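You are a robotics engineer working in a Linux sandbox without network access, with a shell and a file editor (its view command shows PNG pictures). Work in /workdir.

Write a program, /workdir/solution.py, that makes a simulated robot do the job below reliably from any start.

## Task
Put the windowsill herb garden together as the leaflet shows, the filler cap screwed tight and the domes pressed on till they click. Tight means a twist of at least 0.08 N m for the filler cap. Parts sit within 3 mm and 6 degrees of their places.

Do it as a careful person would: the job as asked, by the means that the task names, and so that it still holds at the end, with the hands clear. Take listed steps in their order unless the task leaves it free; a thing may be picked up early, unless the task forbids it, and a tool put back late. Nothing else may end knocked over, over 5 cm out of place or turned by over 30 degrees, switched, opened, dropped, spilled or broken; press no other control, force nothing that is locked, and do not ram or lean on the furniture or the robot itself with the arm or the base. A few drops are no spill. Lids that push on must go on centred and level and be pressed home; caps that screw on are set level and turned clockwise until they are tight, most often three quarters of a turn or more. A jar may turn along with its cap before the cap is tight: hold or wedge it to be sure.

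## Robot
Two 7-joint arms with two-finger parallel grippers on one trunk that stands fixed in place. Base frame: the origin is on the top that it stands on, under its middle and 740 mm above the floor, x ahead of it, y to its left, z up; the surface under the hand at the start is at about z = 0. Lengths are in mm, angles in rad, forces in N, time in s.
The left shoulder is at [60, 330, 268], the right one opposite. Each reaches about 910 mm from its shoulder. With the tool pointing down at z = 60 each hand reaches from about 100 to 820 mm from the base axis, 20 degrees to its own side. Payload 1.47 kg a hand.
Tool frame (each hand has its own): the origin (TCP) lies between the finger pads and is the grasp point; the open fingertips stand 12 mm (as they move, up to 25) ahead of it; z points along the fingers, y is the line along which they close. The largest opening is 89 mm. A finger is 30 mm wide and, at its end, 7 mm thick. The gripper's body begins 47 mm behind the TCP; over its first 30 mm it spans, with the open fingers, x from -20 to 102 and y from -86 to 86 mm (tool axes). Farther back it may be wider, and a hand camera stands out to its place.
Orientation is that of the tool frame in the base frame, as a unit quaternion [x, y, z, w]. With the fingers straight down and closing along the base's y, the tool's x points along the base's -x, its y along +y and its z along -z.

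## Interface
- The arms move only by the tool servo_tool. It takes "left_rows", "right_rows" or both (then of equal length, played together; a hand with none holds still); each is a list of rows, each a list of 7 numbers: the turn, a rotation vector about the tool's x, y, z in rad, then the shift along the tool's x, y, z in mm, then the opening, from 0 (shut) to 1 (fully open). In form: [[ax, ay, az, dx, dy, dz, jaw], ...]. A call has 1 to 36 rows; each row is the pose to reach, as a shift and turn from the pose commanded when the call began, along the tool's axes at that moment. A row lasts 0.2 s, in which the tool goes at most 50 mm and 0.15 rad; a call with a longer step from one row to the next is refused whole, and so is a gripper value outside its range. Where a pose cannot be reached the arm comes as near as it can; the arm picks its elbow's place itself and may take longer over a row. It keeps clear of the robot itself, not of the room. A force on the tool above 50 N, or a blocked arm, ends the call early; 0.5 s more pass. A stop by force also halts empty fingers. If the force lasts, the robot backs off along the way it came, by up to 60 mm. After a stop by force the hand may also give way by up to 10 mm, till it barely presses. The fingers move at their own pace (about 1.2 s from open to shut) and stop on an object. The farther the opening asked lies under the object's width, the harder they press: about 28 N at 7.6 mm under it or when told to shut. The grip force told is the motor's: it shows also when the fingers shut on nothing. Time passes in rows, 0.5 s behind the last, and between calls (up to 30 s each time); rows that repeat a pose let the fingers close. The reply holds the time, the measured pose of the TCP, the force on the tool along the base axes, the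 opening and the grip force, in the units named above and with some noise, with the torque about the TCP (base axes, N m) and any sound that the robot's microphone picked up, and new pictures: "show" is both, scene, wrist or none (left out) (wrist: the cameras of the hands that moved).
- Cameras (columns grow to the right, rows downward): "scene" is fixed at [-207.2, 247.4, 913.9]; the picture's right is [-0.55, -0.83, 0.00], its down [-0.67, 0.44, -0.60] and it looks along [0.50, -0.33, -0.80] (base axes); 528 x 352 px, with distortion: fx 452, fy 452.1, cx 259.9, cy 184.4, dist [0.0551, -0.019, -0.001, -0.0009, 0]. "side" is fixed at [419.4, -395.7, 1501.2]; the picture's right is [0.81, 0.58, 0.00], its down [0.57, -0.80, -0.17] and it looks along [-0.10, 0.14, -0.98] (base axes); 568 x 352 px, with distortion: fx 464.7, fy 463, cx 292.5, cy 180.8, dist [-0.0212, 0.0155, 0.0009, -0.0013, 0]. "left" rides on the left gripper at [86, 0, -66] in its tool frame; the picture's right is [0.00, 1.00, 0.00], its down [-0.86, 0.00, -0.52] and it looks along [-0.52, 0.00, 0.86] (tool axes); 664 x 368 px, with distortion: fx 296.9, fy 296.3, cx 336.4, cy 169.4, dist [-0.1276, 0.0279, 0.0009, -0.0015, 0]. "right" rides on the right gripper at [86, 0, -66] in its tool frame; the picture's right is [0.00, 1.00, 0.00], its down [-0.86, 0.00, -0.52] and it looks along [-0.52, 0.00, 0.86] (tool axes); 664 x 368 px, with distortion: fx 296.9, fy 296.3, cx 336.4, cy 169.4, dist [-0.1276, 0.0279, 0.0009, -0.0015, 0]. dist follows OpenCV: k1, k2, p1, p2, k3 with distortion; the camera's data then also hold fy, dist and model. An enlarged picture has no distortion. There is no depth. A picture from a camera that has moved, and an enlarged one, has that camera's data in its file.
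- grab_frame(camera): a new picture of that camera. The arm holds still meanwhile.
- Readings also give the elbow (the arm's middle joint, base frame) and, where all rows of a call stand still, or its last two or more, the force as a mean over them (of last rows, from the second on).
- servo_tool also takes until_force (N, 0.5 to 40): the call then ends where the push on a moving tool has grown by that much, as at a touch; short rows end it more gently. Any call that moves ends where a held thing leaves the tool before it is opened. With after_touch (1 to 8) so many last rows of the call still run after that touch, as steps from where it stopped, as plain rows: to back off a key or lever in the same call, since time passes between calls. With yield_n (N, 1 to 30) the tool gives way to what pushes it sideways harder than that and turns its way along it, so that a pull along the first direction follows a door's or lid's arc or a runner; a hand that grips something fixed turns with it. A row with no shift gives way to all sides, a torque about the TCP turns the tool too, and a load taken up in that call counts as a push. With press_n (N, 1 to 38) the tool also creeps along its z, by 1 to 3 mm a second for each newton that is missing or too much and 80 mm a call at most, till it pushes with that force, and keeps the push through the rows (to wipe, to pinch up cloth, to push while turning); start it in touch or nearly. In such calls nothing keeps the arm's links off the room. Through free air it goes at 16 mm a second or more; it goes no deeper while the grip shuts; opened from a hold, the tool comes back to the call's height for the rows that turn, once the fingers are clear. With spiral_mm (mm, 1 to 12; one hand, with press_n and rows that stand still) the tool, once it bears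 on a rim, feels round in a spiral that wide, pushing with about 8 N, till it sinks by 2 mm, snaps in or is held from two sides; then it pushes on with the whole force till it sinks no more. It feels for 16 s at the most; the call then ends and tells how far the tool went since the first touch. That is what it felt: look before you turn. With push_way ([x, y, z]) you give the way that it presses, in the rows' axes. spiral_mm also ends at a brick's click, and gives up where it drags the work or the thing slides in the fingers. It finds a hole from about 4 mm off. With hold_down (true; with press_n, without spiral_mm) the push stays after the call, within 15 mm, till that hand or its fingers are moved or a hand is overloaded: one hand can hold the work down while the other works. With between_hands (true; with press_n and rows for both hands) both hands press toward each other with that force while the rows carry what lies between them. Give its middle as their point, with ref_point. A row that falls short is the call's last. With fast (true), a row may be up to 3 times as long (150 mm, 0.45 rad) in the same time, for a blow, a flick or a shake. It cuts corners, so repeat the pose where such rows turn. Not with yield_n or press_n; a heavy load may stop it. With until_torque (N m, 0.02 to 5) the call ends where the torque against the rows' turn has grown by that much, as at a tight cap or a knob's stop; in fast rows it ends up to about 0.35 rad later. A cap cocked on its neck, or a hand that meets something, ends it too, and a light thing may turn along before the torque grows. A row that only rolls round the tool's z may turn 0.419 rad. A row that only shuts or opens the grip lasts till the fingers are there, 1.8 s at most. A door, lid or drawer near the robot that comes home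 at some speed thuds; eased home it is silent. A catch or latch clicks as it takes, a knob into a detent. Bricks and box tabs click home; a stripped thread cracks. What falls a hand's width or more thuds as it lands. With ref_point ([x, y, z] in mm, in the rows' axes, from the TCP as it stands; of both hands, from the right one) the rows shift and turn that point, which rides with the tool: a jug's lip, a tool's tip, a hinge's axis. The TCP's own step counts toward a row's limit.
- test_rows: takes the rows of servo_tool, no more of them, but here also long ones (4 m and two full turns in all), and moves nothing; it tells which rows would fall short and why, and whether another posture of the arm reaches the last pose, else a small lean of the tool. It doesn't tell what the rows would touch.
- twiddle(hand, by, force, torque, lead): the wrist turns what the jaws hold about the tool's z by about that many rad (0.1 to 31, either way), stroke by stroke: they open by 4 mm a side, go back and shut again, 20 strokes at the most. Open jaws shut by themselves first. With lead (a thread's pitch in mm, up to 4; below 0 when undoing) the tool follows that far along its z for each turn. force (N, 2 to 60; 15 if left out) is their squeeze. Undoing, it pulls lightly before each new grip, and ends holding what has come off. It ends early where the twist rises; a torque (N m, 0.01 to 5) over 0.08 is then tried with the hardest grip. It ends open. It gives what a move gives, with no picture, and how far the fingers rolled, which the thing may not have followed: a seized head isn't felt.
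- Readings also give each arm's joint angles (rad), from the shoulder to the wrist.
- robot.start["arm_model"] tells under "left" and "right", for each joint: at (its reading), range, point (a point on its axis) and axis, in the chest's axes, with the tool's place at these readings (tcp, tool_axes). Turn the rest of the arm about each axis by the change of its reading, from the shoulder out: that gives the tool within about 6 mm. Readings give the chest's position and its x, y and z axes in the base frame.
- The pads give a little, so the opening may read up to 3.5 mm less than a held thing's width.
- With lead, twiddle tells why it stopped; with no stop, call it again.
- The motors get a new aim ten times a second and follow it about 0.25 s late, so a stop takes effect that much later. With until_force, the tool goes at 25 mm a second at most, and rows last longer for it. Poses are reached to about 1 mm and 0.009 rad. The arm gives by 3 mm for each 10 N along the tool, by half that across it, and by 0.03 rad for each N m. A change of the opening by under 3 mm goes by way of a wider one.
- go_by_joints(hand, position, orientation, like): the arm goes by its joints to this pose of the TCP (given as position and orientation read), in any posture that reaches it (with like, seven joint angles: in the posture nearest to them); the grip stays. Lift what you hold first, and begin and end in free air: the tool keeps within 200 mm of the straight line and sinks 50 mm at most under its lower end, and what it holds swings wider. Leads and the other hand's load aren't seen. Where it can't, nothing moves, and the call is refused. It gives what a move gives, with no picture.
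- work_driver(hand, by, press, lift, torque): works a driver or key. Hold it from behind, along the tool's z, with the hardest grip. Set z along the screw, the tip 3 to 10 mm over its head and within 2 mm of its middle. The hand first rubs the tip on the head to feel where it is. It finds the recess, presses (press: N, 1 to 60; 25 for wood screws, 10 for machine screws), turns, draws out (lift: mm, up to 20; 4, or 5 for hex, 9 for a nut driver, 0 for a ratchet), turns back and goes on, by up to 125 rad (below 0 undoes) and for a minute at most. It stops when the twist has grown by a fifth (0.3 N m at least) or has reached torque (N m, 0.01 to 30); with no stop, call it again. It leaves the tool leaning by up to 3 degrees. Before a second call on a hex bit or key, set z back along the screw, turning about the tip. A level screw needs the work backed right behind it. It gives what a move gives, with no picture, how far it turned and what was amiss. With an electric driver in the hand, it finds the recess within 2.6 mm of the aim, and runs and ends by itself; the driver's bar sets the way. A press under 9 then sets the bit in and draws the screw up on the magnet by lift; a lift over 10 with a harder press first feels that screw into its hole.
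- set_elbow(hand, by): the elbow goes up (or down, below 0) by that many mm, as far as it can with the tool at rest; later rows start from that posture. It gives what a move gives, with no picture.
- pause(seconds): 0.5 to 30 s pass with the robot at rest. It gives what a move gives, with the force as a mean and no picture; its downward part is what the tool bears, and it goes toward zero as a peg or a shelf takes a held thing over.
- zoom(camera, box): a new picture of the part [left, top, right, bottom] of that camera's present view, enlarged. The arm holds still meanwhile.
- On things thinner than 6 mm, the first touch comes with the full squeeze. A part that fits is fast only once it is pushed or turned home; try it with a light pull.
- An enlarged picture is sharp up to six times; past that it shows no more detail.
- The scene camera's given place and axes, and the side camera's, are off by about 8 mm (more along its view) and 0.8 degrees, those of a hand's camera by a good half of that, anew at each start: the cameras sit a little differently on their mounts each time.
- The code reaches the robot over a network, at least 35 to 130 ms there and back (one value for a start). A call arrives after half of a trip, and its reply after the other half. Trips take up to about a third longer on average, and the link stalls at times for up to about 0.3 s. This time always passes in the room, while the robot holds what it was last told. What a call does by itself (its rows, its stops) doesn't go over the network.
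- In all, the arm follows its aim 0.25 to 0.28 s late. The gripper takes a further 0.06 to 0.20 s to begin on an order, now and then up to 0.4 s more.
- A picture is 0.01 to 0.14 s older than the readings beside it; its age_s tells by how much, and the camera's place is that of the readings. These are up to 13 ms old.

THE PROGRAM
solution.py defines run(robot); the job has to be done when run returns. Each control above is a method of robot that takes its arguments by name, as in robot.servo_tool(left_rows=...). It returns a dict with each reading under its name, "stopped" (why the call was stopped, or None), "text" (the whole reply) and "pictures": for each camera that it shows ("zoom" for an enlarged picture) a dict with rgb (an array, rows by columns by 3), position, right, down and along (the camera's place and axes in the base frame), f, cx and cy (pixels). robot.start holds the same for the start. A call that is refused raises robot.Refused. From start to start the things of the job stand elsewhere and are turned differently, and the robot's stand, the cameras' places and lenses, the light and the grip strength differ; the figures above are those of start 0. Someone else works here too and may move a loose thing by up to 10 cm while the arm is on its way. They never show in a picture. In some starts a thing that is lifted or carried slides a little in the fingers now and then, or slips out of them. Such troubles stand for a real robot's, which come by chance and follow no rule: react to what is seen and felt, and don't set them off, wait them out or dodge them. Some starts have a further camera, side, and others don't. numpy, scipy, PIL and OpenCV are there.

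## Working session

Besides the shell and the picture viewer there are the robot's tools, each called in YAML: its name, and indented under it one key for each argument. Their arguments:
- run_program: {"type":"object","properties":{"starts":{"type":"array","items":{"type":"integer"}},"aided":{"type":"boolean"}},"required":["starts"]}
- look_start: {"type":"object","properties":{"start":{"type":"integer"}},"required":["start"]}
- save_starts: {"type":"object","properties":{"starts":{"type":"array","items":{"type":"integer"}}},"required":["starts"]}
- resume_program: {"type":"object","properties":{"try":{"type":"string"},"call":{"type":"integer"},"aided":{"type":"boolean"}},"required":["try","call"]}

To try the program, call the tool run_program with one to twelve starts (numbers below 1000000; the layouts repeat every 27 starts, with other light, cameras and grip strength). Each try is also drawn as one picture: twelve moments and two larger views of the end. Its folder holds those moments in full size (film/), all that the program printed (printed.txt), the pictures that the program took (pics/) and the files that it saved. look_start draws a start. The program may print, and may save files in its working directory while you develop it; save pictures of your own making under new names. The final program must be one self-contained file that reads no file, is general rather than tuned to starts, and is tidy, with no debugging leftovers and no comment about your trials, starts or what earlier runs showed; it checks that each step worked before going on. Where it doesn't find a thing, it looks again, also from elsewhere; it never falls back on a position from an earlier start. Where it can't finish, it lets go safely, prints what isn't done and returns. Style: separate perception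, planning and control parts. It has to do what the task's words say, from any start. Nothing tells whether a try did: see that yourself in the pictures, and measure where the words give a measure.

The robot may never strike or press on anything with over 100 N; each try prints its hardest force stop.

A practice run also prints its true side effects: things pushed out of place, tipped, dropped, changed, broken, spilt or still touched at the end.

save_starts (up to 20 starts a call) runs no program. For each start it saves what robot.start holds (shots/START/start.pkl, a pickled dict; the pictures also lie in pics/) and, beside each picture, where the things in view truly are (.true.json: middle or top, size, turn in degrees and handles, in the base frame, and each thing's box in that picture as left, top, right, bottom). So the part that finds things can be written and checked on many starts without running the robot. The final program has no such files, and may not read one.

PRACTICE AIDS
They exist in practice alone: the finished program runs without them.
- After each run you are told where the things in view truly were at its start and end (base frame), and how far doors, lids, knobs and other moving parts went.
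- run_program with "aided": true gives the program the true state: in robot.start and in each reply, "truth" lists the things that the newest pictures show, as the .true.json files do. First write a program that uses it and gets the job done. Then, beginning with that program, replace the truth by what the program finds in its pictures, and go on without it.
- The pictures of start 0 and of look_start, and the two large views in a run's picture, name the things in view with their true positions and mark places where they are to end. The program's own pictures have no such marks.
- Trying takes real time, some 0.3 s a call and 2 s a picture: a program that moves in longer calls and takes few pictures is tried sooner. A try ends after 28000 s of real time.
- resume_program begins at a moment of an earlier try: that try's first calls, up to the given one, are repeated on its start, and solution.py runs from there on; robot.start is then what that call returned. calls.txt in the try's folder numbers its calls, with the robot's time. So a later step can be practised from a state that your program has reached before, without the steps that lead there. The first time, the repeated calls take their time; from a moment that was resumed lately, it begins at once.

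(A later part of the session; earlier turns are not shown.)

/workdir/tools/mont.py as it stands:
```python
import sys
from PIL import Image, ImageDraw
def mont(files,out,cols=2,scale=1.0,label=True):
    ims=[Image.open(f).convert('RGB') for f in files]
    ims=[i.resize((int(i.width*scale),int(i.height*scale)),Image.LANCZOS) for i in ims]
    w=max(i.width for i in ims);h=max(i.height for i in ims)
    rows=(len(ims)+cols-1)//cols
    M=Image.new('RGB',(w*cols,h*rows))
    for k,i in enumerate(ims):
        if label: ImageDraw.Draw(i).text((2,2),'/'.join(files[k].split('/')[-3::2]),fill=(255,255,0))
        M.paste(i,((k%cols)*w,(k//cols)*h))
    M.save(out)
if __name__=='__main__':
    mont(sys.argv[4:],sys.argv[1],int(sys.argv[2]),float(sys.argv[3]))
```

View /workdir/tmp/a.png

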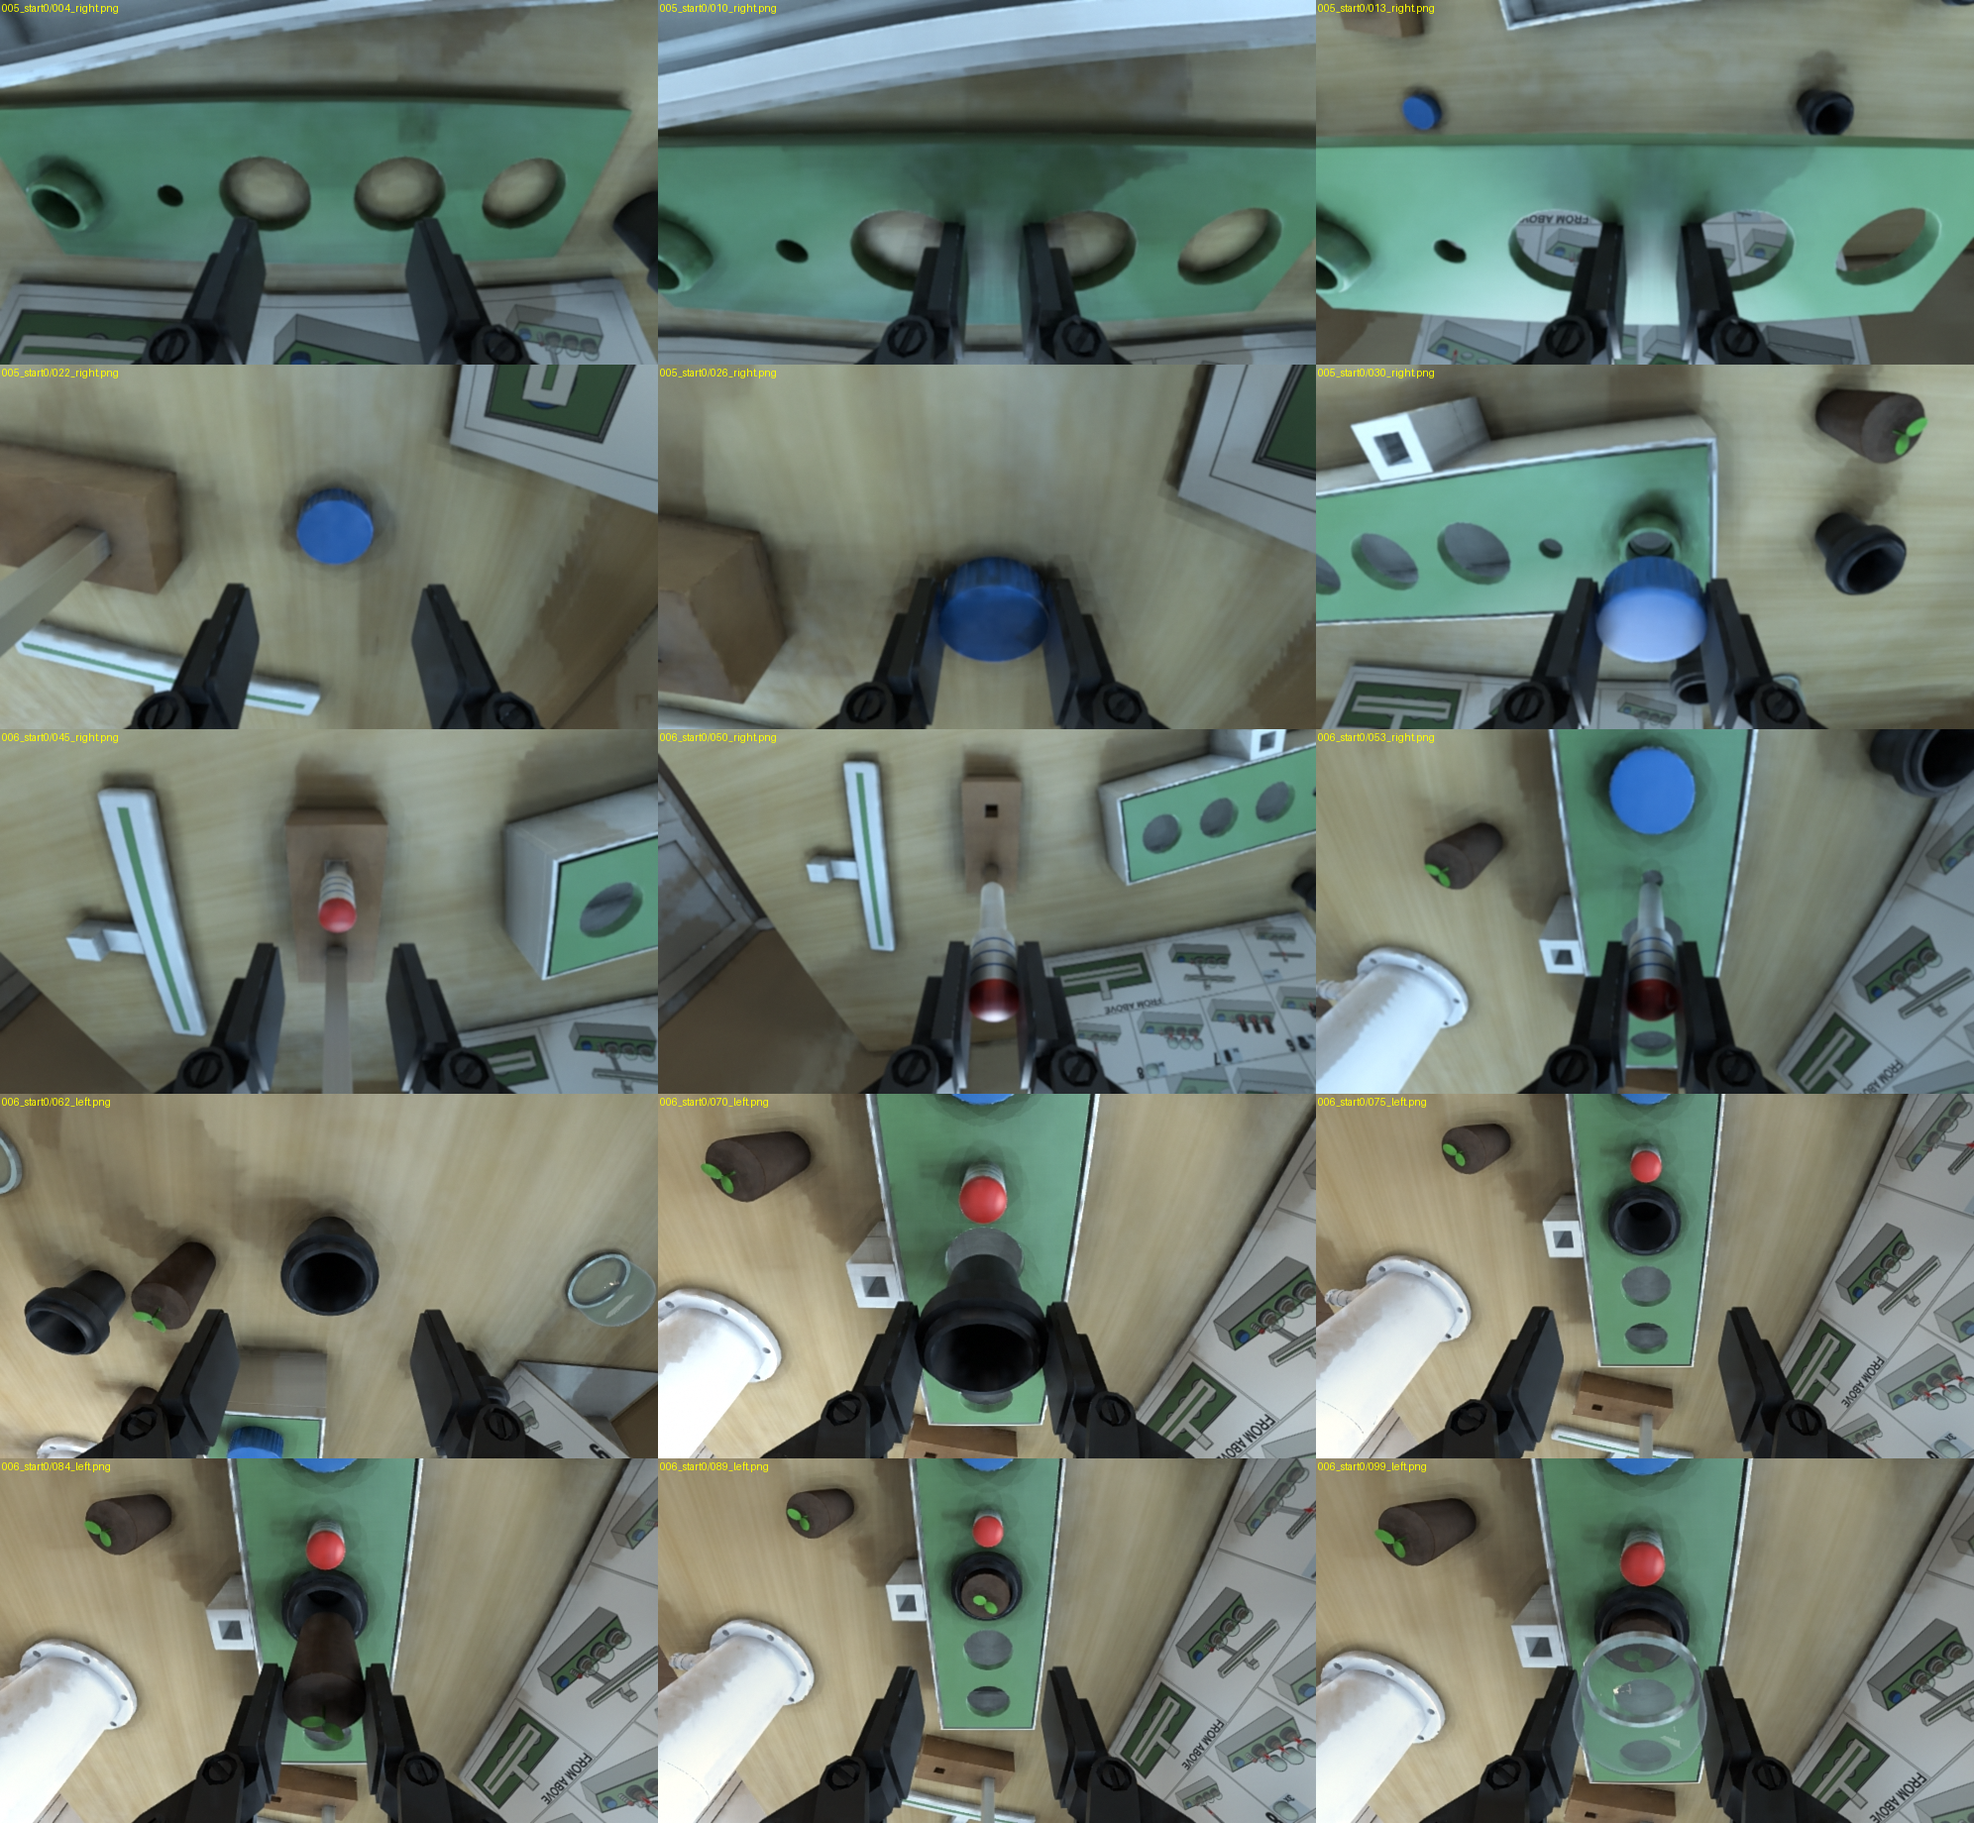

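```bash
cd /workdir; ls runs/008_start2/pics/*.png | xargs -n1 basename | tr '\n' ' '; python3 tools/mont.py tmp/a.png 3 0.9 $(ls runs/008_start2/pics/0[0-9][0-9]_{left,right}.png | grep -v 000_)
```

```text
000_left.png 000_right.png 000_scene.png 000_side.png 006_left.png 008_left.png 011_left.png 013_left.png 015_left.png 020_right.png 023_right.png 025_right.png 027_right.png 030_right.png 
```

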